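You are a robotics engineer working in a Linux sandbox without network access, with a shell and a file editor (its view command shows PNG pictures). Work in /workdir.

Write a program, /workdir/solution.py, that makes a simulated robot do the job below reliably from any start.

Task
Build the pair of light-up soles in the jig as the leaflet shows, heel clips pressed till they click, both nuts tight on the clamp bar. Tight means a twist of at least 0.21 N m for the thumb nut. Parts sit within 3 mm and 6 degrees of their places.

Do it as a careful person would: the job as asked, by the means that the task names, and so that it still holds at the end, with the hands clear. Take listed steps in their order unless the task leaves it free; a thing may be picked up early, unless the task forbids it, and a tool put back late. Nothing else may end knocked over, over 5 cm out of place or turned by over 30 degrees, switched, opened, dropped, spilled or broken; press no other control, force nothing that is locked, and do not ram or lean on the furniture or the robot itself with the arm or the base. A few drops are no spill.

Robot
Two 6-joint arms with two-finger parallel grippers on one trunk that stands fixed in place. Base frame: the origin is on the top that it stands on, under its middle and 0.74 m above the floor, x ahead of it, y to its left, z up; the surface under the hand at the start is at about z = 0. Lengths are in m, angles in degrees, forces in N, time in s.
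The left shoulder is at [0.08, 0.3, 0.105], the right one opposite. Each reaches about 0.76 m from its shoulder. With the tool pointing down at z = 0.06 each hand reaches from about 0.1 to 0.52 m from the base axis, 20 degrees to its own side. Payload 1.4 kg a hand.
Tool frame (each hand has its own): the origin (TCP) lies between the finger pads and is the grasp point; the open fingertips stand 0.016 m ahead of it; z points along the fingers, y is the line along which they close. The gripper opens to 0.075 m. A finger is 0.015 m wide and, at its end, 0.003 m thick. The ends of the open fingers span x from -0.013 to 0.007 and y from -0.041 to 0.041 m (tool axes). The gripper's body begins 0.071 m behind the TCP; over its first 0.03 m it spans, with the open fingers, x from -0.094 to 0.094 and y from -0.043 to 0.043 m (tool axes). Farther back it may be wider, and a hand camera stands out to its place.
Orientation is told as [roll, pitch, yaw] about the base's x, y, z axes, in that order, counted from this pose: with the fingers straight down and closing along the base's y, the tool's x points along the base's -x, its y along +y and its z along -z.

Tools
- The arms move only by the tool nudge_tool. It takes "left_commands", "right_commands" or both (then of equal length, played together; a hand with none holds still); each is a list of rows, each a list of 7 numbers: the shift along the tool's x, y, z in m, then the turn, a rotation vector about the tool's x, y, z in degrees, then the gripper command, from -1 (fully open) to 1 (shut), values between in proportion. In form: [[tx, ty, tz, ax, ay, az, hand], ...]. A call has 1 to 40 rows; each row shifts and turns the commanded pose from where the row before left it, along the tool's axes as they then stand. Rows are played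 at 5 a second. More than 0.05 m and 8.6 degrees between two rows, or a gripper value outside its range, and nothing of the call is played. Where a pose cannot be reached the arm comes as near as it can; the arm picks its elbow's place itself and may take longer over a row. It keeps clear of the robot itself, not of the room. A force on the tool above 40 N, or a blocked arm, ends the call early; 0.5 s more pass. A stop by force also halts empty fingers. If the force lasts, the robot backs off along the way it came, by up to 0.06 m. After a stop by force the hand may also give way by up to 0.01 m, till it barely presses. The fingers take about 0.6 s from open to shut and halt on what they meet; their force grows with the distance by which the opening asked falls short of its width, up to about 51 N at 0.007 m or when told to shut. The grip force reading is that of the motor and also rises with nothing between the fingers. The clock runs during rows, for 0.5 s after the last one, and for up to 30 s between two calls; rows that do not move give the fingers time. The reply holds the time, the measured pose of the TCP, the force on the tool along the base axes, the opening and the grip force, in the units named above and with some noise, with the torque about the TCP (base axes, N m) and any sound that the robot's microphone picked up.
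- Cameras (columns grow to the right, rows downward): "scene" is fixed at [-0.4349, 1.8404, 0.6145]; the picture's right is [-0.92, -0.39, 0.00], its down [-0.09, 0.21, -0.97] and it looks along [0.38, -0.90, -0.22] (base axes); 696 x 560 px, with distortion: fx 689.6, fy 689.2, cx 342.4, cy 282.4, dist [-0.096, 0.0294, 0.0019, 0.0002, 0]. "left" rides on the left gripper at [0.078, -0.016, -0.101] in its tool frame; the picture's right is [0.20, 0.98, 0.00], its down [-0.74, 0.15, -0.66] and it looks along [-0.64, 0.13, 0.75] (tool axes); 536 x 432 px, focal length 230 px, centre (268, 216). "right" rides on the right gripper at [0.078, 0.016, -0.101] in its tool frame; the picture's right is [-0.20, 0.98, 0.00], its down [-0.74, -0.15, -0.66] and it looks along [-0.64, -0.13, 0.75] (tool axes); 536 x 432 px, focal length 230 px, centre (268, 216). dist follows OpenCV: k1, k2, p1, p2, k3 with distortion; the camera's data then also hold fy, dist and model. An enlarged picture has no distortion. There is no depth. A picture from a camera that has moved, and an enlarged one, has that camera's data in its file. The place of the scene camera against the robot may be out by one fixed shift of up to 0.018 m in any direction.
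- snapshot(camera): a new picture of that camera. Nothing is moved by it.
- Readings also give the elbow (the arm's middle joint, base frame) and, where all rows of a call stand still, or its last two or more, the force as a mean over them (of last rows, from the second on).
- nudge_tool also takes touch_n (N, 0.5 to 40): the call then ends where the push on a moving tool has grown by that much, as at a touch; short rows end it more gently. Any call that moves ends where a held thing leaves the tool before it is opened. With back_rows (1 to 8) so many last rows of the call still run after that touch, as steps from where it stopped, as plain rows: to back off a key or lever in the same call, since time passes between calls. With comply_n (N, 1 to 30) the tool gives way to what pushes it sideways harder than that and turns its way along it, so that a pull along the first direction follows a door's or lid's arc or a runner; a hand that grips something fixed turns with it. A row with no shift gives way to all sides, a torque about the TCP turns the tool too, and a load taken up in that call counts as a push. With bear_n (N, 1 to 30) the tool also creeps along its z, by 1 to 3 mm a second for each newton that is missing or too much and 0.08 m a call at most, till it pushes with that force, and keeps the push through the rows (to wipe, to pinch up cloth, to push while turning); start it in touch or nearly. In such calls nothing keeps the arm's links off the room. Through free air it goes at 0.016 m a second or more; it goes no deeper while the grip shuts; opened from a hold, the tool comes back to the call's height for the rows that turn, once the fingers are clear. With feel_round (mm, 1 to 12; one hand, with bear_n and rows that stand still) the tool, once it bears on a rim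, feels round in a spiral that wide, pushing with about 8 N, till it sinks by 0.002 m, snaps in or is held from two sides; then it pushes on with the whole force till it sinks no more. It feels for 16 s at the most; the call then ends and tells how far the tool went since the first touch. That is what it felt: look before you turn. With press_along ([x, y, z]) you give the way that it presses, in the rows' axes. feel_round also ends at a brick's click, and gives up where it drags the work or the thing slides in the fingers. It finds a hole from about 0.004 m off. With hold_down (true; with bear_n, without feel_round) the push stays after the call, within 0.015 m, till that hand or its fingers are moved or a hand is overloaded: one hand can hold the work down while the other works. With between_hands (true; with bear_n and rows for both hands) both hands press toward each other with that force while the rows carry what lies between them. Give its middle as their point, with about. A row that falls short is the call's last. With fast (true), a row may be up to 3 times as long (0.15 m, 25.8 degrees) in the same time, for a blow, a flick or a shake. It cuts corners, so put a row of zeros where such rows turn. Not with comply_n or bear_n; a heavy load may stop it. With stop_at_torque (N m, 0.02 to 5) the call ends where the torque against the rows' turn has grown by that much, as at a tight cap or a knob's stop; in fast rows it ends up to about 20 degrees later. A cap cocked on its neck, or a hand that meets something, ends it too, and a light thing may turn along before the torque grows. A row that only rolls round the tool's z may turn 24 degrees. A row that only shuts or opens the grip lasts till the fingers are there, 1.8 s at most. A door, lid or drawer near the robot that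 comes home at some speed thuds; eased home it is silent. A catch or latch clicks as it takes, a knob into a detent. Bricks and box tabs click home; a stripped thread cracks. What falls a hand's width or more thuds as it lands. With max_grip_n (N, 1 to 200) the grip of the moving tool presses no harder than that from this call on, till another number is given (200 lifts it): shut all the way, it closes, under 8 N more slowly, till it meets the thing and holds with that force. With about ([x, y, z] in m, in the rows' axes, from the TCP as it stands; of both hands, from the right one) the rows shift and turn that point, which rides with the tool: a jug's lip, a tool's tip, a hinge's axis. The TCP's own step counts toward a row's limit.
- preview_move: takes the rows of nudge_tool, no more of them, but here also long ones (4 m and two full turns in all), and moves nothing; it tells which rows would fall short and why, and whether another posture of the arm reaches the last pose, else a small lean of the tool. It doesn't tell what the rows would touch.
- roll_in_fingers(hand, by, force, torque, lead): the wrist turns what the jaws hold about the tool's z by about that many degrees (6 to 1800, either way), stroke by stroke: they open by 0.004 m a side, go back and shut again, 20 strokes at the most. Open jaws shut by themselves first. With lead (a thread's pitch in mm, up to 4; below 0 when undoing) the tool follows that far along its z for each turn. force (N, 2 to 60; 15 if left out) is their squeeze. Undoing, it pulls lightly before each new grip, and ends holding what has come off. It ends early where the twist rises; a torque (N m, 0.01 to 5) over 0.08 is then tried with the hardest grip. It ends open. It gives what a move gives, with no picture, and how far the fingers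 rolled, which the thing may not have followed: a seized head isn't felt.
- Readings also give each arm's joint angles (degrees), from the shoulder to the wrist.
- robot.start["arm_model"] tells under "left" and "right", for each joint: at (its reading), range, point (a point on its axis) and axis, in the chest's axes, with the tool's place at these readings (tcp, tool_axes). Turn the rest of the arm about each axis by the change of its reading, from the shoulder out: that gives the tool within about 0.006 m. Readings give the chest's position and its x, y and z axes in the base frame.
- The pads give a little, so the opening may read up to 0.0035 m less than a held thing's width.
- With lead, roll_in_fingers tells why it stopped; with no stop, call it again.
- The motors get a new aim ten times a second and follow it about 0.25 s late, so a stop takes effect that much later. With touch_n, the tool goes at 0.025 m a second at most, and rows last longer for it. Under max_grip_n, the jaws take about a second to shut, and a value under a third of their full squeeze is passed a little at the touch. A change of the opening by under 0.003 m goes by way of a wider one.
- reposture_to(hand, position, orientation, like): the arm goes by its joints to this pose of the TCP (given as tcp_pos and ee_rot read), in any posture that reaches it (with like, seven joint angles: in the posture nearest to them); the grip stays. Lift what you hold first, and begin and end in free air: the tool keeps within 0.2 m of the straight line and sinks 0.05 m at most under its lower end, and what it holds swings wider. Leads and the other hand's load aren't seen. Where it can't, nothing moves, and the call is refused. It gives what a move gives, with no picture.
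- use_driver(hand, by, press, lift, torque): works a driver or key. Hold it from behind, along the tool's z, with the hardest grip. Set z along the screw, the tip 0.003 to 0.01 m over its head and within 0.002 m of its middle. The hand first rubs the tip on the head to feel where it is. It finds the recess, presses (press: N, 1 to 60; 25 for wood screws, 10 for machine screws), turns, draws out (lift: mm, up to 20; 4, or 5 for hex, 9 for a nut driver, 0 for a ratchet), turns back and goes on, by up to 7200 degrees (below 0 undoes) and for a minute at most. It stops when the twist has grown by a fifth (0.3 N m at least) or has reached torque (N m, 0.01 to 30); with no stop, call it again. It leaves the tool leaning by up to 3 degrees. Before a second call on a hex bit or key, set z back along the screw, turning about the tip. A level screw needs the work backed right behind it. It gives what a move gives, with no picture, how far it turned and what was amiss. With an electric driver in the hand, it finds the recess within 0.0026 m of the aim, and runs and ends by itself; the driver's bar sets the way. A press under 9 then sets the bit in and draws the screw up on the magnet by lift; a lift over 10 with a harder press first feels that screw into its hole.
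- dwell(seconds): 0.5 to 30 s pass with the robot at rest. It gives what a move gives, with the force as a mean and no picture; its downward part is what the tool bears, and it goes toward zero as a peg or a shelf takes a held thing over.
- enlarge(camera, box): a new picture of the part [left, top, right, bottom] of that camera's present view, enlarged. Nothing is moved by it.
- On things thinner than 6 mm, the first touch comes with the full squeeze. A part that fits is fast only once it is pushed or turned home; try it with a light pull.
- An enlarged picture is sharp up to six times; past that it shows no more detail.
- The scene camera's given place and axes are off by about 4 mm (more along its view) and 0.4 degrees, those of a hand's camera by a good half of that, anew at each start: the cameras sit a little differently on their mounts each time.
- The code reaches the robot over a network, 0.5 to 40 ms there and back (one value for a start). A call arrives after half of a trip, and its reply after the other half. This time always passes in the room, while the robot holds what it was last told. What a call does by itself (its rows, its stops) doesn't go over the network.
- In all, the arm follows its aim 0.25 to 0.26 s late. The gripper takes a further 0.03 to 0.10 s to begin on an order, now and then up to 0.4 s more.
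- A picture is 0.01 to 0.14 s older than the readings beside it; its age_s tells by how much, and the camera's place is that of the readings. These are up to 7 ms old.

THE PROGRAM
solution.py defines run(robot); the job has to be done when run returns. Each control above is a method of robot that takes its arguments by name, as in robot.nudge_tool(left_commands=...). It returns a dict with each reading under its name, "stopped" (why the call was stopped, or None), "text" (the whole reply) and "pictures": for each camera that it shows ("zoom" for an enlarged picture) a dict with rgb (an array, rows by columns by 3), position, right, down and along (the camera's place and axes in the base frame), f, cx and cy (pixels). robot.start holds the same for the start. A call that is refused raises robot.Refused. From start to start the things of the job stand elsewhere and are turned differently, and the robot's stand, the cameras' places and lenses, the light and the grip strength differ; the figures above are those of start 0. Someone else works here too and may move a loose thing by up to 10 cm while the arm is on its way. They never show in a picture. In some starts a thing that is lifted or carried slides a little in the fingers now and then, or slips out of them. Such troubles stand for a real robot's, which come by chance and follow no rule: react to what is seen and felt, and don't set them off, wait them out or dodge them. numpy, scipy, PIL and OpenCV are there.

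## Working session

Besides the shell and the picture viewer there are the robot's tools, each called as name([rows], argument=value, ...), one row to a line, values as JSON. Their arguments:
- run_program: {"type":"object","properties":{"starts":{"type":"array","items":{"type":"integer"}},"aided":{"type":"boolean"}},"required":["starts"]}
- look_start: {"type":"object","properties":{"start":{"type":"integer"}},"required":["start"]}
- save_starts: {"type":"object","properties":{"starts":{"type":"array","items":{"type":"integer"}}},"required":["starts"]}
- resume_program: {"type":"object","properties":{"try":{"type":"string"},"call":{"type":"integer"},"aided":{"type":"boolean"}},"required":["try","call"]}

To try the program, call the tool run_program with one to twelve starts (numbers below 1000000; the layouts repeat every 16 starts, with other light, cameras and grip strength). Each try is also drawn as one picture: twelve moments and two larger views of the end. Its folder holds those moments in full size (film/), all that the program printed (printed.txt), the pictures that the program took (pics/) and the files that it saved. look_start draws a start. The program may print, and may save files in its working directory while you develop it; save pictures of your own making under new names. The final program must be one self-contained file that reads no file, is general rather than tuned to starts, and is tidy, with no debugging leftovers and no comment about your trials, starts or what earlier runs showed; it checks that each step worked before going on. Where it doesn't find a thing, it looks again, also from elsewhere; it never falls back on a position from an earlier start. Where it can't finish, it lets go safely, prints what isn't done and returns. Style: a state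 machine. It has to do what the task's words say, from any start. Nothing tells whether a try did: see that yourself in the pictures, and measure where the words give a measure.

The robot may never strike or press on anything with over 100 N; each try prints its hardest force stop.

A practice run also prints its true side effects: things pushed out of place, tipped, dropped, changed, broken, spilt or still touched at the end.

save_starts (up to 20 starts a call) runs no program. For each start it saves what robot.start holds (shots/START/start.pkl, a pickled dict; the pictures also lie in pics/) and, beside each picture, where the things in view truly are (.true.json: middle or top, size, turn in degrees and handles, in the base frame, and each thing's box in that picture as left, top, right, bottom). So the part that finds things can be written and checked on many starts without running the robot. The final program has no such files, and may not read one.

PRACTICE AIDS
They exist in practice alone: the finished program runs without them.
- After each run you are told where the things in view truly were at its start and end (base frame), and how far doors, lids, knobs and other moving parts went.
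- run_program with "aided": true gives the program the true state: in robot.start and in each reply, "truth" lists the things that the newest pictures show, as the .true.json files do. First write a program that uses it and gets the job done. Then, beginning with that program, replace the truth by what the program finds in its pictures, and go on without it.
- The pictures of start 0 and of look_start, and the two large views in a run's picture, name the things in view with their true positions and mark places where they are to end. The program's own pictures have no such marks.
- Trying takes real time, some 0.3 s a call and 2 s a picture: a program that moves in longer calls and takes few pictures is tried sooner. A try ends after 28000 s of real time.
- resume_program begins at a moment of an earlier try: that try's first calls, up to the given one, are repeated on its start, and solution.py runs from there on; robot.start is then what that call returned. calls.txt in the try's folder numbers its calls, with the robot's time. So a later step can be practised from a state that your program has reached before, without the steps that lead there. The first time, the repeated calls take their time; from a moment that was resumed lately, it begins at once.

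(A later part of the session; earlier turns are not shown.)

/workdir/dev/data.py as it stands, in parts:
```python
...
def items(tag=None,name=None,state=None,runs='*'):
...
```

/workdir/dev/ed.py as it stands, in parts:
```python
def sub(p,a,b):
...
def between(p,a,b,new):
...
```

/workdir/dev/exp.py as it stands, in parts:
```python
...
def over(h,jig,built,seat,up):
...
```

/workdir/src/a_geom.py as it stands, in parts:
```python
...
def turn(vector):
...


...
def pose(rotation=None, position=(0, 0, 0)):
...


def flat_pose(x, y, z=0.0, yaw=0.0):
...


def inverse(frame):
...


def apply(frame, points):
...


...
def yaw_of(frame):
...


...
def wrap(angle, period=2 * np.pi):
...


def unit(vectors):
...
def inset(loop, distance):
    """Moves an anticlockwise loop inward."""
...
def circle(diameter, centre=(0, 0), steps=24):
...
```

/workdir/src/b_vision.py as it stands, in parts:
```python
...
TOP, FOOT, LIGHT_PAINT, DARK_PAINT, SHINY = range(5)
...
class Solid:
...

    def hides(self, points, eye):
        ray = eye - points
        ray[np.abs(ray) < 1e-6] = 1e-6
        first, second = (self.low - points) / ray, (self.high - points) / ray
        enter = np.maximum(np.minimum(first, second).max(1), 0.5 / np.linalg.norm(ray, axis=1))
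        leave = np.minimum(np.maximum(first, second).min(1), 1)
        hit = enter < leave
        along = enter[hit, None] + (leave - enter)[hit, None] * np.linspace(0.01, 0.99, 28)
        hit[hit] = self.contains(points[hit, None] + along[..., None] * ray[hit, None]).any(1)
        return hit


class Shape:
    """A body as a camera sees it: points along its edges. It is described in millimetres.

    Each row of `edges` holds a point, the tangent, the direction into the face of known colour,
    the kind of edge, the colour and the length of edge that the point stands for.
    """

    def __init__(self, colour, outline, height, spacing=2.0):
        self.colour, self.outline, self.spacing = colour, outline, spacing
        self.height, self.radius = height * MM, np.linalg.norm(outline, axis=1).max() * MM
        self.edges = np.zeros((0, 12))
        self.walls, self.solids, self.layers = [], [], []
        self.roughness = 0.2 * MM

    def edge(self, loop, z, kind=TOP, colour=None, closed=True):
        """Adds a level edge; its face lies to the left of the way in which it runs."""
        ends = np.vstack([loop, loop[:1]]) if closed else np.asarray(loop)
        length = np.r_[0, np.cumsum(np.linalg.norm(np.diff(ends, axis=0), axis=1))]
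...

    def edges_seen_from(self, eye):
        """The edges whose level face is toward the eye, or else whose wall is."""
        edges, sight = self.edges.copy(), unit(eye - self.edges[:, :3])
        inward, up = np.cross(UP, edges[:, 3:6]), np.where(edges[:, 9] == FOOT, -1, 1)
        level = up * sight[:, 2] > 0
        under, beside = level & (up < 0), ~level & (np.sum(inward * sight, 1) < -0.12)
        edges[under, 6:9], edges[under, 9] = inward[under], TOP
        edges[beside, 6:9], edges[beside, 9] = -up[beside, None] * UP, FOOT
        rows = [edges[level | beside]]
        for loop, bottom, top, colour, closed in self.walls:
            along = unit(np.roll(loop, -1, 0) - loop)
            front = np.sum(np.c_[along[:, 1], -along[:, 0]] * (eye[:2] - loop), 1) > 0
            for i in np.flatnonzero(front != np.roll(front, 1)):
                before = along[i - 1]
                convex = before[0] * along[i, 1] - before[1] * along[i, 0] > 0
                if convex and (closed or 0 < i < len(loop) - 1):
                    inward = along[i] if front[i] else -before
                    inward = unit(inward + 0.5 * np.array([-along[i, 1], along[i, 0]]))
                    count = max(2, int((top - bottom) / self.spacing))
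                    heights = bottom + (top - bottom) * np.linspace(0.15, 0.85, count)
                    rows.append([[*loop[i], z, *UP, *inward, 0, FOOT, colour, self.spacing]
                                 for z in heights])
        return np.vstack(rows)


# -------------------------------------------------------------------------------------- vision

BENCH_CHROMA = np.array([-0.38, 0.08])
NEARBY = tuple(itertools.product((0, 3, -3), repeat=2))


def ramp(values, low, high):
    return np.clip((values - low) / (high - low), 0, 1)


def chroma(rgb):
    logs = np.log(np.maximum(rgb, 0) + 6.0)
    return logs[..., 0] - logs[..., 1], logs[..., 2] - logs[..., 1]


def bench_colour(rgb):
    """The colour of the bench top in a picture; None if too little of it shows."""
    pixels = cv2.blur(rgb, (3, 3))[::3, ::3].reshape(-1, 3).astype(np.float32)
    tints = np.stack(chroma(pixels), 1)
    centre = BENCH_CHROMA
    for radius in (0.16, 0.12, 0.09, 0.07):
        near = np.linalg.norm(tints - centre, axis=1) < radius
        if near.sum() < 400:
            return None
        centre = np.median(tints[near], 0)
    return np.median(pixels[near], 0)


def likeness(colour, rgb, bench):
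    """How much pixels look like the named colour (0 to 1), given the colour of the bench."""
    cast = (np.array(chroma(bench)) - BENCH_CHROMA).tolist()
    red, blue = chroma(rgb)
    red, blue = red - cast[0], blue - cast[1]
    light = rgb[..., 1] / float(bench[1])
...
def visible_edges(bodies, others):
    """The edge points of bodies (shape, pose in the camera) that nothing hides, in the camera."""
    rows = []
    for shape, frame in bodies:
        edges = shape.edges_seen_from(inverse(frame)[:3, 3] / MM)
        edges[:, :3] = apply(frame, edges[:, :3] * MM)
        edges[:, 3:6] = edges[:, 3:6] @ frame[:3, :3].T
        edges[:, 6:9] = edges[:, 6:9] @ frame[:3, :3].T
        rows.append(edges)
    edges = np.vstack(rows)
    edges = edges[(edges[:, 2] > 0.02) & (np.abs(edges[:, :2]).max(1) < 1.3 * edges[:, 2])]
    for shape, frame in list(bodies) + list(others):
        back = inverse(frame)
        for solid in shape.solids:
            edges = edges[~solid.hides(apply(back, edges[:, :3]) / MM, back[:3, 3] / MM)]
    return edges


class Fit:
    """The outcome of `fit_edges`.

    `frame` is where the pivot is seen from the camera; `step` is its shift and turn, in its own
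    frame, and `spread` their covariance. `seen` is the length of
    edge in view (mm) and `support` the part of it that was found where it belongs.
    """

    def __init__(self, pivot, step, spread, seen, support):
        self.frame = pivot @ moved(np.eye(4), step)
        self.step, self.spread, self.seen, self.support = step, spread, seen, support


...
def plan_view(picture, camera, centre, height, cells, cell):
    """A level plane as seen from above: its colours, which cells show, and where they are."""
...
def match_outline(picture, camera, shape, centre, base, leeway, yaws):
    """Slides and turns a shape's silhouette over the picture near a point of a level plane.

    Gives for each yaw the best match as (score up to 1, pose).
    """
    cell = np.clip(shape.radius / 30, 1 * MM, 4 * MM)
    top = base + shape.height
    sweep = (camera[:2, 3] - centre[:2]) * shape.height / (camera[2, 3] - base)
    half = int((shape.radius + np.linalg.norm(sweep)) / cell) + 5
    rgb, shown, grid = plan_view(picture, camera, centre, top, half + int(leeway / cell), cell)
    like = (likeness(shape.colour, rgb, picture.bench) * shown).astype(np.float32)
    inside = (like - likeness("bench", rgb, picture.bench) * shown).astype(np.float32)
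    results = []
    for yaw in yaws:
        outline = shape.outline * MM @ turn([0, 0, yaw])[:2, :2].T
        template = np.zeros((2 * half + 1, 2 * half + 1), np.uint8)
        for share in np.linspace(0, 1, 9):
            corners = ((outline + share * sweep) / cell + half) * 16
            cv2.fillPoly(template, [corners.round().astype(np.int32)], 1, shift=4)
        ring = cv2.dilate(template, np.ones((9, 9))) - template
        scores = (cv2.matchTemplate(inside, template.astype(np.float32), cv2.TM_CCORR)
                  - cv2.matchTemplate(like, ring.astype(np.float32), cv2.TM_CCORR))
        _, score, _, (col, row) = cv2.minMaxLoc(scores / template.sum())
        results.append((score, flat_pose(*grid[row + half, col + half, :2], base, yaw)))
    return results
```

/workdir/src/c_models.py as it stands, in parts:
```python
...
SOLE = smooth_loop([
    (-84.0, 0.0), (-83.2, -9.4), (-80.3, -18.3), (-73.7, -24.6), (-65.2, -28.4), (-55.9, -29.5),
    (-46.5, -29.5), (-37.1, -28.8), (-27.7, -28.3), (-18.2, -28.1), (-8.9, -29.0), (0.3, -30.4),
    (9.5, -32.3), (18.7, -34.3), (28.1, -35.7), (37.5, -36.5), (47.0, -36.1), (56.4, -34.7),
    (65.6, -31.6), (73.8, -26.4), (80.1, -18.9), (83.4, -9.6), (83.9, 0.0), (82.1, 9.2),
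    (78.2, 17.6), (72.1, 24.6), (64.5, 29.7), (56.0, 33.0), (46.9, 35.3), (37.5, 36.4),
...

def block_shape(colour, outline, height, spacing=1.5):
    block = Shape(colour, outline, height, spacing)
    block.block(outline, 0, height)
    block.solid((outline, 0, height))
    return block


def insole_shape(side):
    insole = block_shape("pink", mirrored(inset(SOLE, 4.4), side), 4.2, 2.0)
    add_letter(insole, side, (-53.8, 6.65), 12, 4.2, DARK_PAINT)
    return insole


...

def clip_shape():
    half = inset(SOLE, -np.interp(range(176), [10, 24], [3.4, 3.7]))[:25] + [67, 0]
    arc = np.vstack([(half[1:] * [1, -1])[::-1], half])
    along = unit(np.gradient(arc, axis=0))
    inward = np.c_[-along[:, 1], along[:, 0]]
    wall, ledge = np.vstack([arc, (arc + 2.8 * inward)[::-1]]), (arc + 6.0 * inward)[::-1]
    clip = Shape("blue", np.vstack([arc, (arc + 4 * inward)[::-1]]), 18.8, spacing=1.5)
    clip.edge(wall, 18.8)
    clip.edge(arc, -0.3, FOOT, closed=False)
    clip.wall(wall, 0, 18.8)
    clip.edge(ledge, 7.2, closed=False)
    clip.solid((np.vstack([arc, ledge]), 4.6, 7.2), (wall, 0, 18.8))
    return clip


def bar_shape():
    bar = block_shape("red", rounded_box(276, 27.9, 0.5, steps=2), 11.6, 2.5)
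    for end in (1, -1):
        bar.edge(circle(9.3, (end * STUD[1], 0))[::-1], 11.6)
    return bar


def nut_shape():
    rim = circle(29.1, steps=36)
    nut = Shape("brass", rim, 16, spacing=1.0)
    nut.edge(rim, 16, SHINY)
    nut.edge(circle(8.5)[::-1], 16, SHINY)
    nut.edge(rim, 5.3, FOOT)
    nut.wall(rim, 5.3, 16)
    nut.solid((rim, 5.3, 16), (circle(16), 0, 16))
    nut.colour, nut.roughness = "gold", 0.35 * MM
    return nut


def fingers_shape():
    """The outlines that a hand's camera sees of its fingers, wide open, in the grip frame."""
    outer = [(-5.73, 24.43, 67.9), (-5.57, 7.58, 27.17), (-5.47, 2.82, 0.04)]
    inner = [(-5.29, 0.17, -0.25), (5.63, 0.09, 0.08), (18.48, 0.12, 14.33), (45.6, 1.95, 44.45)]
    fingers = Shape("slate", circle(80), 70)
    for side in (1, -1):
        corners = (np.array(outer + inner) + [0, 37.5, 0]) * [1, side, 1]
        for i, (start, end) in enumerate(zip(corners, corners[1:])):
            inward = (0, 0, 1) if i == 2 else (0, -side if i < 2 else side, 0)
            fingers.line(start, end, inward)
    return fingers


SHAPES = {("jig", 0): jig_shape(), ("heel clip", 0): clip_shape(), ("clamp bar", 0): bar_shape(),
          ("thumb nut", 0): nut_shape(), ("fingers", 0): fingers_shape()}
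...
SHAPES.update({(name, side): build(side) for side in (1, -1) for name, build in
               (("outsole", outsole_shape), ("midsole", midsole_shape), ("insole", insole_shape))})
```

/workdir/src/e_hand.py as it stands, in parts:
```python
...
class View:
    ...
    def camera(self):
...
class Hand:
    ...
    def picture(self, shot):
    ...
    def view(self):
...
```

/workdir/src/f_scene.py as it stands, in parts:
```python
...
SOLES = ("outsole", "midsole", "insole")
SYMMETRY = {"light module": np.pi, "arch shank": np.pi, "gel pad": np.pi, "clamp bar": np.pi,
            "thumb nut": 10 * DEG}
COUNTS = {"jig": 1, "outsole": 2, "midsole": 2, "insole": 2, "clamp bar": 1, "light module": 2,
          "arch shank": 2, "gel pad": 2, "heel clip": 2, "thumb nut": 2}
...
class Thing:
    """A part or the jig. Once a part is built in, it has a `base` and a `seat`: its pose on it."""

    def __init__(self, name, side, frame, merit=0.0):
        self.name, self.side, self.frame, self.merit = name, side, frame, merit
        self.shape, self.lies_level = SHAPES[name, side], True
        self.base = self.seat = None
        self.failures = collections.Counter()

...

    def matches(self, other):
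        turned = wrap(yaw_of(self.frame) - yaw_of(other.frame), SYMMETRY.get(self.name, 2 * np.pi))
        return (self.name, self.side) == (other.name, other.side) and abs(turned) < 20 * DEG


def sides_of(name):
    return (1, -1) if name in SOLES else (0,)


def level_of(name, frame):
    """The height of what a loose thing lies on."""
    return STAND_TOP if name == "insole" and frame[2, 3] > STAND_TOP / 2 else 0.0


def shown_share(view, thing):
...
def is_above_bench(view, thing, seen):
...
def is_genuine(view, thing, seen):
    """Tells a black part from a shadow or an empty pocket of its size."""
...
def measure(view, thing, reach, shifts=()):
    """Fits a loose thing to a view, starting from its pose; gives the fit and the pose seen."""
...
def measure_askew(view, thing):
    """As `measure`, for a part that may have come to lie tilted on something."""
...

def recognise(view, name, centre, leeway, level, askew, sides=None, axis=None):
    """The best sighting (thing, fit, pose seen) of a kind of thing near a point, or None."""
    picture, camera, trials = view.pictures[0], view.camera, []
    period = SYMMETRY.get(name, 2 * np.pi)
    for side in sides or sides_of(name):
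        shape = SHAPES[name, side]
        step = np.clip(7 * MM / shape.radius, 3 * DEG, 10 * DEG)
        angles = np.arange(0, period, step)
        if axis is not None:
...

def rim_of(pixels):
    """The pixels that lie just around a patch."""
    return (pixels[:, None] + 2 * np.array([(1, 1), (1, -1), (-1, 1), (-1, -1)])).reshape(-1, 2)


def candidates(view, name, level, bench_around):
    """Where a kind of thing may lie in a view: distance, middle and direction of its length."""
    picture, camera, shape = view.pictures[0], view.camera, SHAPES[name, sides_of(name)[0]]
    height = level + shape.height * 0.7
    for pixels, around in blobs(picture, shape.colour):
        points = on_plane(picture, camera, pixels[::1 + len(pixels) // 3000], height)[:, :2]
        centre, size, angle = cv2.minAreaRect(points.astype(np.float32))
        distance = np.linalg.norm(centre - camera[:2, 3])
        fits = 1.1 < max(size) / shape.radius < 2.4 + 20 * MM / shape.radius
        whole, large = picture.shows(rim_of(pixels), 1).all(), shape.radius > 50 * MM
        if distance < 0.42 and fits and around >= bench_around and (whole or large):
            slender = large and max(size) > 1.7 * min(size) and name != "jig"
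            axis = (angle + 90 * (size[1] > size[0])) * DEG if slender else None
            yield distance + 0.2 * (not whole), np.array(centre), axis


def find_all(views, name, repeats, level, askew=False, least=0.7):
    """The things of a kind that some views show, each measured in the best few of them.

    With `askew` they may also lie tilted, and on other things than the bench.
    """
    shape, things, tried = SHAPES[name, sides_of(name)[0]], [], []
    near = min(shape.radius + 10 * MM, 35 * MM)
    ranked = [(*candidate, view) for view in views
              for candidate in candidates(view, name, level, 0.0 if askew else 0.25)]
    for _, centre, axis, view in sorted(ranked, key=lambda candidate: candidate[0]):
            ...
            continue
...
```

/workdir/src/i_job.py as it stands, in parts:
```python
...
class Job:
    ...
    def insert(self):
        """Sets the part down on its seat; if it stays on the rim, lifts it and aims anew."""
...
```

```bash
cd /workdir; cat dev/jobrun.py; cat dev/x_drop.py; cat tmp/t8.py; cat tmp/t11.py; cat dev/sm.sh
```

```text
from devrun import *
import traceback
def wrapf(obj,name,after):
    f=getattr(obj,name)
    def g(*a,**k):
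        r=f(*a,**k);after(r,*a,**k);return r
    setattr(obj,name,g)
JOB=[None];VERB=[1]
def extra(r): return (r['stopped'] or '')+' '.join(l for l in r['text'].split('\n') if not l.startswith(('left_','right_','time_s','chest','left joints','right joints')))[:260]
def relof(h):
    j=JOB[0];m=j.move
    if m is not None and h.load is not None and m.final: return 'rel '+str(show(inverse(m.base.frame@m.seat)@h.frame@h.hold))
    return 'at '+str(show(h.frame))
def p_play(r,h,aims,rest=0,**o):
    e=extra(r)
    if o or e: log(f'   [{h.robot.n}] {h.name[0]} {o}',relof(h),'F',h.force,'T',h.twist,'gap',mm(h.gap),e)
wrapf(Hand,'play',p_play)
wrapf(Hand,'settle',lambda r,h,f,*a,**k: VERB[0] and log(f'   [{h.robot.n}] settled',d6(difference(f,h.frame))))
FITS=[];LAST=[None]
def p_fit(r,pics,bodies,pivot,doubt,reach,others=(),start=None):
    FITS.append(r);r.change=r.frame@inverse(pivot);LAST[0]=r.all=(pics,bodies,others,r)
wrapf(base,'fit_edges',p_fit)
def pic(tag):
    pics,bodies,others,r=LAST[0]
    ims=[draw(p,[(s,r.change@f) for s,f in bodies],others,scale=1.5) for p in pics]
    savepic(f'v{JOB[0].robot.n:04d}_{tag}',np.hstack([cv2.resize(i,(804,648)) for i in ims]))
def p_g(tag):
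    def f(r,j,view,*a,**k):
        if FITS:
            b=max(FITS,key=lambda x:x.support)
            if VERB[0]: log(f'   [{j.robot.n}] {tag} n={len(FITS)} sup {b.support:.2f} seen {b.seen:.0f} step',d6(b.step),(relof(view.hand) if tag=='jig' and view.hand.load else ''))
            LAST[0]=b.all
            if b.support<.75 or VERB[0]>1: pic(tag)
        FITS.clear()
    return f
def p_gauge(r,j,view,things,doubt,*a,**k):
    thing=things[0];b=r[0];LAST[0]=b.all;log(f'   [{j.robot.n}] gauge {thing.name} z{doubt[2]} sup {b.support:.2f} seen {b.seen:.0f} step',d6(b.step))
    if b.support<.75 or VERB[0]>1: pic(thing.name.split()[-1]+str(doubt[2]))
    FITS.clear()
wrapf(Job,'gauge',p_gauge)
wrapf(Job,'take_aim',lambda r,j:log('        ->',relof(j.main)))
for n,t in(('gauge_load','load'),('spot','spot')):
    if hasattr(Job,n): wrapf(Job,n,p_g(t))
wrapf(Job,'look',lambda *a,**k:FITS.clear())
def p_print(*a): print(*a);log('!!',*a)
base.print=p_print
def drive(robot,ck=None,until=lambda j:False):
    if ck: robot,job=restore(robot,ck if ck[0]=='/' else '/workdir/runs/'+ck)
    else: robot=Counting(robot);job=Job(robot)
    JOB[0]=job
    while job.state and not until(job):
        m=job.move
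        log(f'== {job.state} {job.step} [{robot.n}] t={robot.t:.0f}',(f'{m.hand.name} {"final" if m.final else show(m.goal)[[0,1,5]]} thing {show(m.thing.frame)} grasp {show(m.grasp.frame)} gap {mm(m.gap)}' if job.state=='approach' else ''))
        try:
            job.state=job.advance()
            if job.state=='recover' and LAST[0]: pic('trouble')
        except Exception as e:
            log(traceback.format_exc());print('CRASH',job.state,job.step,repr(e))
            break
        if job.state: save(robot,job,f'{robot.n}_{job.state}')
    log('END',job.state,job.step,f't={robot.t:.0f} cpu={time.process_time():.0f}')
    return job

def offline(run,ck,**k):
    """replays a run's trace from a checkpoint, in tmp/off"""
    os.makedirs('/workdir/tmp/off',exist_ok=True);os.chdir('/workdir/tmp/off');os.system('rm -f *')
    try: return drive(Replay(run,int(ck.split('_')[0])),f'{run}/ck_{ck}.pkl',**k)
    except EndOfTrace as e: print('end of trace',e);return JOB[0]

base.log=log;base.show=show;base.savepic=savepic
from jobrun import *
P=[0.5]
def run(robot):
    seed=int(abs(robot.start['left_tcp_pos'][0]*1e4+robot.start['right_tcp_pos'][2]*1e5+robot.start['left_ft_force'][0]*1e3));rng=np.random.default_rng(seed)
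    done=set();seen=set();play=Hand.play
    def drop(h,aims,rest=0,**o):
        j=JOB[0]
        if h.load is not None and j.state in('fit','ferry') and len(aims)>=8 and not o and j.move not in seen:
            seen.add(j.move)
            if j.step not in done and rng.random()<P[0]:
                done.add(j.step);k=int(rng.integers(1,min(18,len(aims)-2)))
                rows=h.rows_to(aims[:k+2]);key=h.name+'_commands'
                for r in rows[key][k-1:]: r[6]=float(max(-1,1-2*(h.gap+.012)/WIDE_OPEN))
                h.read(h.robot.nudge_tool(**rows));h.aim=aims[k+1]
                play(h,[h.aim]*2)
                log('   INJ',j.step,'row',k,'at',show(h.frame@h.hold),'gap',mm(h.gap))
                if j.move.grasp.fits(h.gap): log('   (still held)');h.open(h.gap+.012);h.slide(shifted(h.frame,.02*UP));h.shut()
                raise Trouble(f'injected drop {j.step}')
        return play(h,aims,rest,**o)
    Hand.play=drop
    base.print=lambda *a:(log('!!',*a),None if 'injected' in a[0] else print(*a))
    drive(robot)
import sys; sys.path.insert(0,'/workdir/dev')
from jobrun import *
Hand.clears_itself=lambda h,f: np.linalg.norm((f@[0,0,.13,1])[:2]-h.foot[:2])>.16
wrapf(base,'recognise',lambda r,v,name,c,l,lev,*a,**k:print('  rec',JOB[0].robot.n,mm(c),lev,r and (r[0].side,round(r[1].support,2),show(v.frame@r[2]))))
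import devrun
rs=devrun.restore
def restore2(*a):
    r,j=rs(*a);j.misses=[];j.bench.leaflet=(j.bench.fixed>0)&(j.bench.fixed!=np.float32(.05))&(j.bench.fixed!=np.float32(.015));return r,j
import jobrun;jobrun.restore=restore2
j=offline(sys.argv[1],sys.argv[2],until=lambda j:j.state=='approach')
m=j.move
if m: print(j.robot.n,show(m.thing.frame),m.thing.lies_level,m.hand.name,show(m.grasp.frame),show(m.grip_frame),m.gap,m.slack,show(m.goal))
import sys;sys.path.insert(0,'/workdir/dev')
from devrun import *
def pics(d):
    out=[]
    for q in d['pics']:
        p=Picture.__new__(Picture);p.__dict__=dict(q,rgb=cv2.imdecode(q['rgb'],1));out.append(p)
    return out
D=pickle.load(open('/workdir/tmp/spot_clip.pkl','rb'))
def clip(r=6.0,lo=7.2,hi=9.6,foot=-.3):
    half = inset(SOLE, -np.interp(range(176), [10, 24], [3.4, 3.7]))[:25] + [67, 0]
    arc = np.vstack([(half[1:] * [1, -1])[::-1], half])
    along = unit(np.gradient(arc, axis=0))
    inward = np.c_[-along[:, 1], along[:, 0]]
    wall, ledge = np.vstack([arc, (arc + 2.8 * inward)[::-1]]), (arc + r * inward)[::-1]
    clip = Shape("blue", np.vstack([arc, (arc + 4 * inward)[::-1]]), 18.8, spacing=1.5)
    clip.edge(wall, 18.8)
    clip.edge(wall, foot, FOOT)
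    clip.wall(wall, 0, 18.8)
    clip.edge(ledge, hi, closed=False)
    clip.edge(ledge, lo, FOOT, closed=False)
    clip.solid((wall, 0, 18.8));clip.solid((np.vstack([arc, ledge]), lo, hi))
    return clip
PP=[pics(d) for d in D]
def ev(sh,k=2):
    out=[]
    for d,P in list(zip(D,PP))[::k]:
        st=inverse(d['cam'])@d['frame']
        out.append(fit_edges(P,[(sh,st)],st,[3*MM]*3+[1.5*DEG]*3,2*MM).support)
    return np.array(out)
if __name__=='__main__':
    s=ev(SHAPES['heel clip',0]);print('old',s.mean(),s.min())
    for a in[(6,7.2,9.6),(6,7.2,9.0),(6,7.2,10.2),(6,7.8,9.6),(6,6.6,9.0),(5.7,7.2,9.4),(6.3,7.2,9.4),(6,9.2,11.6),(6,7.2,9.6,0.2)]:
        s=ev(clip(*a));print(a,'%.3f %.2f %.2f'%(s.mean(),s.min(),s.max()))
#!/bin/bash
# compact summary of runs
for r in "$@"; do echo "#### $r"; grep -E -B${B:-0} '^!!|^== search|^END|left the tool|Traceback' /workdir/runs/$r/log.txt | grep -v '^--' | cut -c1-${W:-170}; done
```

```bash
cd /workdir; cp -r src bak/src7; cat dev/ed.py; cat dev/devrun.py | head -120; grep -n "\.side\b" dev/*.py | cut -c1-120 | head -30; sed -n 95,181p src/d_arm.py
```

```text
def sub(p,a,b):
    p='/workdir/src/'+p if '/' not in p else p
    s=open(p).read();assert s.count(a)==1,(p,a,s.count(a));open(p,'w').write(s.replace(a,b))
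def between(p,a,b,new):
    p='/workdir/src/'+p if '/' not in p else p
    s=open(p).read();i=s.index(a);j=s.index(b,i) if b else len(s);open(p,'w').write(s[:i]+new+s[j:])
"""dev harness: counts calls, logs to file, checkpoints"""
import sys,os,pickle,time,gzip
sys.path.insert(0,'/workdir/dev')
import base
from base import *
LOG=None
def log(*a):
    global LOG
    if LOG is None: LOG=open('log.txt','a',buffering=1)
    print(*a,file=LOG)
def _pack(r):
    r=dict(r)
    if r.get('pictures'): r['pictures']={k:dict(v,rgb=cv2.imencode('.png',np.asarray(v['rgb'],'u1'),[cv2.IMWRITE_PNG_COMPRESSION,1])[1]) for k,v in r['pictures'].items()}
    return r
def _unpack(r):
    r=dict(r)
    if r.get('pictures'): r['pictures']={k:dict(v,rgb=cv2.imdecode(v['rgb'],1)) for k,v in r['pictures'].items()}
    return r
class Counting:
    def __init__(s,robot,n=0):
        s.r=robot;s.n=n;s.start=robot.start;s.truth=None;s.Refused=robot.Refused;s.t=0
        s.f=None if isinstance(robot,Replay) else open('trace.pkl','wb')
        if s.f: pickle.dump((n,'start',{},_pack(robot.start)),s.f)
    def __getattr__(s,k):
        f=getattr(s.r,k)
        def call(**kw):
            r=f(**kw);s.n+=1;s.t=r.get('time_s',s.t)
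            if s.f: pickle.dump((s.n,k,kw,_pack(r)),s.f);s.f.flush()
            if r.get('truth') is not None: s.truth=r['truth']
            return r
        return call
def trace(run):
    out={}
    with open(f'/workdir/runs/{run}/trace.pkl','rb') as f:
        while True:
            try: e=pickle.load(f)
            except Exception: return out
            out[e[0]]=e[1:]
class EndOfTrace(BaseException): pass
class Replay:
    class Refused(Exception): pass
    def __init__(s,run,n=None,stop=10**9):
        s.tr=trace(run);s.n=min(s.tr) if n is None else n;s.start=_unpack(s.tr[s.n][2]);s.stop=stop
    def __getattr__(s,k):
        if k.startswith('__'): raise AttributeError(k)
        def call(**kw):
            s.n+=1
            if s.n not in s.tr or s.tr[s.n][0]!=k or s.n>s.stop: raise EndOfTrace(f'{s.n} wanted {k}')
            return _unpack(s.tr[s.n][2])
        return call
def save(robot,obj,name):
    class P(pickle.Pickler):
        def persistent_id(s,o):
            if o is robot: return 'robot'
            if isinstance(o,Shape):
                for k,v in SHAPES.items():
                    if v is o: return k
            if isinstance(o,np.ndarray) and o.ndim==3 and o.shape[2]==3 and o.shape[0]>300: return 'none'
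    with gzip.open(f'ck_{name}.pkl','wb',1) as f:
        pickle.dump(robot.n,f);P(f).dump(obj)

def restore(robot,path):
    with (gzip.open if open(path,'rb').read(2)==b'\x1f\x8b' else open)(path,'rb') as f:
        r=Counting(robot,pickle.load(f))
        class U(pickle.Unpickler):
            def persistent_load(s,k): return r if k=='robot' else None if k=='none' else SHAPES[tuple(k)]
        return r,U(f).load()
def mm(v): return (np.asarray(v)*1e3).round(1)
def d6(d): return np.r_[d[:3]*1e3,d[3:]/DEG].round(2)
def show(F): return d6(difference(np.eye(4),F))
def savepic(name,im):
    from PIL import Image
    Image.fromarray(im.clip(0,255).astype('u1')).save(name+'.png')
dev/h_late.py:13:        th=lambda t:(t.name,t.side,t.frame.copy())
dev/h_late.py:15:        out.append(dict(run=run,n=n,pics=[p.__dict__ for p in view.pictures],cam=cam,jig=job.bench.jig.
dev/t_cal.py:19:    if V[0]: print(NUM.get(tuple(joints)),lm.name,lm.side,r,'guess',show(g),'d',mm(np.linalg.norm(seen[:
dev/t_j.py:15:            take_in(v,th,fit,seen);print(i,name,th.side,round(fit.support,2),round(fit.seen),th.level,(W[:
dev/t_why.py:8:      if th.name==name and th.base is None and th.side in(0,side):
dev/t_why.py:11:            G=GRASPS[name,th.side];F=th.frame@np.array([g.frame for g in G]);room=P.room(h,F)/DEG
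    def torques(self, joints):
        frame, points, axes = self.linkage.chain(joints)
        masses = np.array([points[2], points[3], apply(frame, [0, 0, 0.106])])
        weights = np.array([[0.7, 0.4, 1], [0, 0.4, 1], [0, 0, 1], [0, 0, 1]])
        levers = weights @ masses - weights.sum(1)[:, None] * points[1:5]
        return np.sum(np.cross(levers, -9.81 * UP) * axes[1:5], 1)

    def errors(self, joints, values):
        return values[self.OFFSETS] + np.r_[0, values[self.GIVE] * self.torques(joints), 0]

    def ends(self, values):
        """What comes before the first joint and after the last one."""
        foot = pose(None, self.linkage.foot)
        lean = moved(np.eye(4), np.r_[0, 0, values[self.FOOT], 0])
        return self.anchor @ foot @ lean @ inverse(foot), moved(np.eye(4), values[self.HAND])

    def true_frame(self, joints, values=None):
        values = self.values if values is None else values
        before, after = self.ends(values)
        return before @ self.linkage.chain(joints + self.errors(joints, values))[0] @ after

    def joints_for(self, frame):
        """The joint readings at which the hand truly has this pose."""
        before, after = self.ends(self.values)
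        joints = self.linkage.joints_at(inverse(before) @ frame @ inverse(after))
        return joints - self.errors(joints - self.values[self.OFFSETS], self.values)

    def room(self, frames):
        """How far the joints, true and as read, stay from their limits at these true poses."""
        before, after = self.ends(self.values)
        joints, reached = self.linkage.solve(inverse(before) @ frames @ inverse(after))
        errors, doubt = self.values[self.OFFSETS], 2 * np.sqrt(np.diag(self.spread)[self.OFFSETS])
        low = self.linkage.limits[:, 0] + np.maximum(errors + doubt, 0)
        high = self.linkage.limits[:, 1] + np.minimum(errors - doubt, 0)
        return np.where(reached, np.minimum(joints - low, high - joints).min(-1), -np.pi)

    def slopes(self, joints, values, point):
        """How a point of the hand truly shifts and turns with each unknown."""
        point = apply(inverse(self.anchor), point)
        by_joint = self.linkage.slopes(joints + self.errors(joints, values), point)
        frame, level = inverse(self.anchor) @ self.true_frame(joints, values), np.eye(3)[:2]
        return np.c_[by_joint, by_joint[:, 1:5] * self.torques(joints), np.r_[UP, 0, 0, 0],
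                     np.c_[np.cross(level, point - self.linkage.foot), level].T,
                     np.r_[frame[:3, :3], np.zeros((3, 3))],
                     np.c_[np.cross(frame[:3, :3].T, point - frame[:3, 3]), frame[:3, :3].T].T,
                     np.zeros((6, 3 * len(self.landmarks)))]

    def slot(self, landmark):
        return self.HAND.stop + 3 * self.landmarks.index(landmark) + np.arange(3)

    def place(self, landmark, height):
        x, y, yaw = self.values[self.slot(landmark)]
        return flat_pose(x, y, height, yaw)

    def forget(self, landmark):
        if landmark in self.landmarks:
            keep = np.delete(np.arange(len(self.values)), self.slot(landmark))
            self.values, self.spread = self.values[keep], self.spread[np.ix_(keep, keep)]
            self.landmarks.remove(landmark)

    def learn(self, joints, seen, spread, height, landmark):
        """Takes in a thing's pose in the grip frame; False if that does not fit what is known."""
        guess = self.true_frame(joints) @ seen
        if landmark not in self.landmarks:
            self.landmarks.append(landmark)
            self.values = np.r_[self.values, guess[:2, 3], yaw_of(guess)]
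            self.spread = block_diag(self.spread, 0.01 * np.eye(3))
        slot = self.slot(landmark)
        axes, play = np.kron(np.eye(2), guess[:3, :3]), self.linkage.slopes(joints, guess[:3, 3])
        noise = (2 * axes @ spread @ axes.T + (play * self.PLAY ** 2) @ play.T
                 + np.diag(np.square([0.3 * MM] * 3 + [0.06 * DEG] * 3)))
        values = self.values
        for _ in range(2):
            frame = self.true_frame(joints, values) @ seen
            x, y, yaw = values[slot]
            yaw = yaw_of(frame) - wrap(yaw_of(frame) - yaw, np.pi)
            slopes = self.slopes(joints, values, frame[:3, 3])
            slopes[[0, 1, 5], slot] = -1
            miss = difference(flat_pose(x, y, height, yaw), frame)
            surprise = slopes @ (values - self.values) - miss
            weight = np.linalg.inv(slopes @ self.spread @ slopes.T + noise)
            gain = self.spread @ slopes.T @ weight
            values = self.values + gain @ surprise
        if surprise @ weight @ surprise > 35:
            return False
        self.values, self.spread = values, self.spread - gain @ slopes @ self.spread
        return True
```

```bash
cd /workdir; cat > tmp/e1.py <<'EOF'
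import sys;sys.path.insert(0,'/workdir/dev')
from ed import *
# ---- shapes
sub('b_vision.py','''    the kind of edge, the colour and the length of edge that the point stands for.
    """

    def __init__(self, colour, outline, height, spacing=2.0):
        self.colour, self.outline, self.spacing = colour, outline, spacing
''','''    the kind of edge, the colour and the length of edge that the point stands for. `period` is
    the turn after which the body looks the same again.
    """
    tipped = False

    def __init__(self, colour, outline, height, spacing=2.0, period=2 * np.pi):
        self.colour, self.outline, self.spacing, self.period = colour, outline, spacing, period
''')
sub('b_vision.py','''        self.roughness = 0.2 * MM

    def edge(''','''        self.slices = np.array([np.c_[outline, np.full(len(outline), z)]
                                for z in np.linspace(0, height, 14)])
        self.roughness = 0.2 * MM

    def edge(''')
sub('b_vision.py','''    def edges_seen_from(self, eye):
        """The edges whose''','''    def hides(self, points, eye):
        hidden = np.zeros(len(points), bool)
        for solid in self.solids:
            hidden |= solid.hides(points, eye)
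        return hidden

    def edges_seen_from(self, eye):
        """The edges whose''')
sub('b_vision.py','''        return np.vstack(rows)


# -------------------------------------------------------------------------------------- vision
''','''        return np.vstack(rows)


class Tipped(Shape):
    """A body that has fallen over: turned by `yaw` and then by `fall` about its new y.

    Turned back by `least_turn`, it falls the rest of the way by itself. Angles are in degrees.
    """
    tipped = True

    def __init__(self, upright, yaw, fall, least_turn, period=360):
        rotation = turn([0, fall * DEG, 0]) @ turn([0, 0, yaw * DEG])
        points = upright.edges[:, :3] @ rotation.T
        low, high = points.min(0), points.max(0)
        self.lie = pose(rotation, -np.r_[(low + high)[:2] / 2, low[2]])
        outline = cv2.convexHull(apply(self.lie, upright.edges[:, :3])[:, :2].astype(np.float32))
        super().__init__(upright.colour, outline[:, 0], (high - low)[2], period=period * DEG)
        self.upright, self.yaw, self.fall, self.least_turn = upright, yaw, fall, least_turn
        self.edges, self.slices = carried(self.lie, upright.edges), apply(self.lie, upright.slices)
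        self.layers, self.roughness = [(self.outline, 0, (high - low)[2])], upright.roughness

    def hides(self, points, eye):
        return self.upright.hides(apply(inverse(self.lie), points), apply(inverse(self.lie), eye))

    def edges_seen_from(self, eye):
        return carried(self.lie, self.upright.edges_seen_from(apply(inverse(self.lie), eye)))


def carried(frame, edges, scale=1.0):
    """The edges of a body that is put at a pose."""
    return np.c_[apply(frame, edges[:, :3] * scale), edges[:, 3:6] @ frame[:3, :3].T,
                 edges[:, 6:9] @ frame[:3, :3].T, edges[:, 9:]]


# -------------------------------------------------------------------------------------- vision
''')
between('b_vision.py','''    rows = []
    for shape, frame in bodies:
        edges = shape.edges_seen_from''','''class Fit:''','''    edges = np.vstack([carried(frame, shape.edges_seen_from(inverse(frame)[:3, 3] / MM), MM)
                       for shape, frame in bodies])
    edges = edges[(edges[:, 2] > 0.02) & (np.abs(edges[:, :2]).max(1) < 1.3 * edges[:, 2])]
    for shape, frame in list(bodies) + list(others):
        back = inverse(frame)
        edges = edges[~shape.hides(apply(back, edges[:, :3]) / MM, back[:3, 3] / MM)]
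    return edges


''')
between('b_vision.py','''    top = base + shape.height
    sweep =''','''        ring = cv2.dilate(template''','''    top, eye = base + shape.height, camera[:3, 3] - [*centre[:2], base]
    half = int((shape.radius + np.linalg.norm(eye[:2]) * shape.height / eye[2]) / cell) + 5
    rgb, shown, grid = plan_view(picture, camera, centre, top, half + int(leeway / cell), cell)
    like = (likeness(shape.colour, rgb, picture.bench) * shown).astype(np.float32)
    inside = (like - likeness("bench", rgb, picture.bench) * shown).astype(np.float32)
    results = []
    for yaw in yaws:
        loops = shape.slices * MM @ turn([0, 0, yaw]).T
        loops += (eye - loops) * (shape.height - loops[..., 2:]) / (eye[2] - loops[..., 2:])
        template = np.zeros((2 * half + 1, 2 * half + 1), np.uint8)
        for corners in ((loops[..., :2] / cell + half) * 16).round().astype(np.int32):
            cv2.fillPoly(template, [corners], 1, shift=4)
''')
# ---- models
sub('c_models.py','''def block_shape(colour, outline, height, spacing=1.5):
    block = Shape(colour, outline, height, spacing)''','''def block_shape(colour, outline, height, spacing=1.5, period=np.pi):
    block = Shape(colour, outline, height, spacing, period)''')
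sub('c_models.py','''side), 4.2, 2.0)''','''side), 4.2, 2.0, 2 * np.pi)''')
between('c_models.py','def clip_shape():','def bar_shape','''def clip_shape(with_underside=False):
    half = inset(SOLE, -np.interp(range(176), [10, 24], [3.4, 3.7]))[:25] + [67, 0]
    arc = np.vstack([(half[1:] * [1, -1])[::-1], half])
    along = unit(np.gradient(arc, axis=0))
    inward = np.c_[-along[:, 1], along[:, 0]]
    wall, ledge = np.vstack([arc, (arc + 2.8 * inward)[::-1]]), (arc + 6.0 * inward)[::-1]
    clip = Shape("blue", np.vstack([arc, (arc + 4 * inward)[::-1]]), 18.8, spacing=1.5)
    clip.edge(wall, 18.8)
    clip.wall(wall, 0, 18.8)
    if with_underside:
        clip.edge(wall, 0.2, FOOT)
        clip.edge(ledge, 7.2, FOOT, closed=False)
        clip.edge(ledge, 9.6, closed=False)
        clip.solid((wall, 0, 18.8))
        clip.solid((np.vstack([arc, ledge]), 7.2, 9.6))
    else:
        clip.edge(arc, -0.3, FOOT, closed=False)
        clip.edge(ledge, 7.2, closed=False)
        clip.solid((np.vstack([arc, ledge]), 4.6, 7.2), (wall, 0, 18.8))
    return clip


''')
between('c_models.py','def nut_shape():','def fingers_shape','''def nut_shape(with_underside=False):
    rim, boss = circle(29.1, steps=36), circle(16)
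    nut = Shape("brass", rim, 16, spacing=1.0, period=10 * DEG)
    nut.edge(rim, 16, SHINY)
    nut.edge(circle(8.5)[::-1], 16, SHINY)
    nut.edge(rim, 5.3, FOOT)
    nut.wall(rim, 5.3, 16)
    nut.solid((rim, 5.3, 16), (boss, 0, 16))
    if with_underside:
        nut.edge(boss, 0, FOOT)
        nut.edge(circle(8.5)[::-1], 0, FOOT)
        nut.slices[nut.slices[..., 2] < 5.3] *= [16 / 29.1, 16 / 29.1, 1]
    nut.colour, nut.roughness = "gold", 0.35 * MM
    return nut


''')
sub('c_models.py','''SHAPES = {("jig", 0)''','''# Shapes go by name and form. The form is the side (1 left, -1 right, else 0) of an upright part,
# or the way in which a small one lies when it has fallen over.
SHAPES = {("jig", 0)''')
sub('c_models.py','''("insole", insole_shape))})
''','''("insole", insole_shape))})
SHAPES.update({(name, form): Tipped(SHAPES[name, 0], yaw, 90, 55, period=180)
               for name in POCKETS for form, yaw in (("on its end", 0), ("on its side", 90))})
SHAPES.update({("heel clip", "on its back"): Tipped(clip_shape(True), 0, -90, 55),
               ("heel clip", "on its ends"): Tipped(clip_shape(True), 0, 90, 55),
               ("heel clip", "on its head"): Tipped(clip_shape(True), 0, -180, 80),
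               ("thumb nut", "on its rim"): Tipped(nut_shape(True), 0, 90, 70),
               ("thumb nut", "on its head"): Tipped(nut_shape(True), 0, 180, 80, period=30)})
''')
# ---- scene
sub('f_scene.py','''SYMMETRY = {"light module": np.pi, "arch shank": np.pi, "gel pad": np.pi, "clamp bar": np.pi,
            "thumb nut": 10 * DEG}
''','')
sub('f_scene.py','''    def __init__(self, name, side, frame, merit=0.0):
        self.name, self.side, self.frame, self.merit = name, side, frame, merit
        self.shape, self.lies_level = SHAPES[name, side], True
''','''    def __init__(self, name, form, frame, merit=0.0):
        self.name, self.form, self.frame, self.merit = name, form, frame, merit
        self.shape, self.lies_level = SHAPES[name, form], True
''')
between('f_scene.py','''    def matches(self, other):''','def level_of','''    def matches(self, other):
        turned = wrap(yaw_of(self.frame) - yaw_of(other.frame), self.shape.period)
        return (self.name, self.form) == (other.name, other.form) and abs(turned) < 20 * DEG

    def serves_for(self, name, side):
        return self.name == name and (name not in SOLES or self.form == side)


def forms_of(name, tipped=False):
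    return [form for (kind, form), shape in SHAPES.items()
            if kind == name and (tipped or not shape.tipped)]


''')
between('f_scene.py','def recognise(','def rim_of','''def credit(sighting):
    """How well a sighting fits; that a part has fallen over must be plain to see."""
    thing, fit, _ = sighting
    return fit.support - 0.04 * thing.shape.tipped


def rough_matches(view, name, form, centre, leeway, level, axis):
    """The poses near a point in which a shape's silhouette fits best, with their scores."""
    shape = SHAPES[name, form]
    angles = np.arange(0, shape.period, np.clip(7 * MM / shape.radius, 3 * DEG, 10 * DEG))
    if axis is not None:
        angles = angles[np.abs(wrap(angles - axis, np.pi)) < 13 * DEG]
    matches = match_outline(view.pictures[0], view.camera, shape, centre, level,
                            leeway + shape.tipped * shape.height / 3, angles)
    best = max(matches, key=lambda match: match[0])
    turned = [match for match in matches if abs(wrap(yaw_of(match[1]) - yaw_of(best[1]))) > 2]
    if shape.period > np.pi and (name != "heel clip" or shape.tipped) and turned:
        return [best, max(turned, key=lambda match: match[0])]
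    return [best]


def recognise(view, name, centre, leeway, level, askew, forms=None, axis=None):
    """The best sighting (thing, fit, pose seen) of a kind of thing near a point, or None."""
    trials = [(score, Thing(name, form, frame)) for form in forms or forms_of(name, askew)
              for score, frame in rough_matches(view, name, form, centre, leeway, level, axis)]
    sightings = []
    for score, thing in trials:
        if score > 0.25 and shown_share(view, thing) > 0.5:
            fit, seen = measure(view, thing, 7 * MM if thing.shape.radius > 50 * MM else 3 * MM)
            if 0.45 < fit.support < 0.93:
                frame = view.frame @ seen
                thing.frame = flat_pose(*frame[:2, 3], level, yaw_of(frame))
                fit, seen = max((fit, seen), measure(view, thing, 4 * MM),
                                key=lambda pair: pair[0].support)
            sightings.append((thing, fit, seen))
            if askew and fit.support < 0.94 and not thing.shape.tipped:
                tilted, seen = measure_askew(view, thing)
                if (tilted.support > max(fit.support + 0.04, 0.85)
                        and is_above_bench(view, thing, seen)):
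                    sightings.append((thing, tilted, seen))
    best = max((sighting for sighting in sightings if is_genuine(view, sighting[0], sighting[2])),
               key=credit, default=None)
    return best if best and credit(best) > 0.7 else None


''')
sub('f_scene.py','SHAPES[name, sides_of(name)[0]]\n    height','SHAPES[name, forms_of(name)[0]]\n    height')
sub('f_scene.py','SHAPES[name, sides_of(name)[0]], []','SHAPES[name, forms_of(name)[0]], []')
sub('f_scene.py','With `askew` they may also lie tilted, and on','With `askew` they may also lie tilted or tipped over, and on')
EOF
python3 tmp/e1.py; cat dev/base.py | head -40; grep -n "SYMMETRY\|\.side\b\|sides_of" src/*.py
```

```text
import sys,pickle,os
sys.path.insert(0,'/workdir/dev')
for _f in sorted(os.listdir('/workdir/src')):
    if _f.endswith('.py') and _f[0] in os.environ.get('PARTS','abcdefghij'): exec(compile(open('/workdir/src/'+_f).read(),'/workdir/src/'+_f,'exec'))
from mont import mont
from kin import Arm as KArm, cam_pose, pose_of, IDX
np.set_printoptions(precision=3,suppress=True,linewidth=170)
def loadlog(r): return pickle.load(open(f'/workdir/runs/{r}/log.pkl','rb'))
def draw(pic,bodies,others=(),scale=2,reach=1e-3,match=True):
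    im=pic.rgb.astype('f4');im[pic.free==0]*=0.6;im[pic.free==0,2]+=40
    im=cv2.resize(im.clip(0,255).astype('u1'),None,fx=scale,fy=scale,interpolation=cv2.INTER_CUBIC)
    e=visible_edges(bodies,others);p=pic.project(e[:,:3]);ok=pic.shows(p,4);e=e[ok];p=p[ok]
    if len(e)==0: return im
    f,a,s=pic.match_edges(e,reach)
    for q,ss in zip(p,s):
        c=tuple(int(round(v*16)) for v in (q+.5)*scale-.5)
        cv2.circle(im,c,14,(0,255,0) if ss>.15 else (255,0,0),-1,cv2.LINE_AA,4)
    return im
src/e_hand.py:56:        self.robot, self.name, self.side = robot, name, 1 if name == "left" else -1
src/e_hand.py:254:        return (flat_pose(*self.foot, self.side * swing)
src/h_plan.py:153:        period, options = SYMMETRY.get(thing.name, 2 * np.pi), []
src/h_plan.py:155:        for grasp in GRASPS[thing.name, thing.side]:
src/h_plan.py:226:                picks = self.picks(hand, thing, chart, GRASPS[thing.name, thing.side], slack)
src/i_job.py:139:            swing, reach = hands[0].side * np.arctan2(y, x), np.hypot(x, y)
src/i_job.py:213:                               True, (thing.side,))
src/i_job.py:264:                 if thing.name == name and thing.base is None and thing.side in (0, side)]
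src/i_job.py:291:            found = [thing for thing in found if thing.side in (0, side)
src/i_job.py:319:        turned = wrap(shift[5], SYMMETRY.get(thing.name, 2 * np.pi))
src/i_job.py:427:            self.bench.jig.shape = jig_shape(bare_slots=(-1,) if hand.load.side > 0 else ())
```

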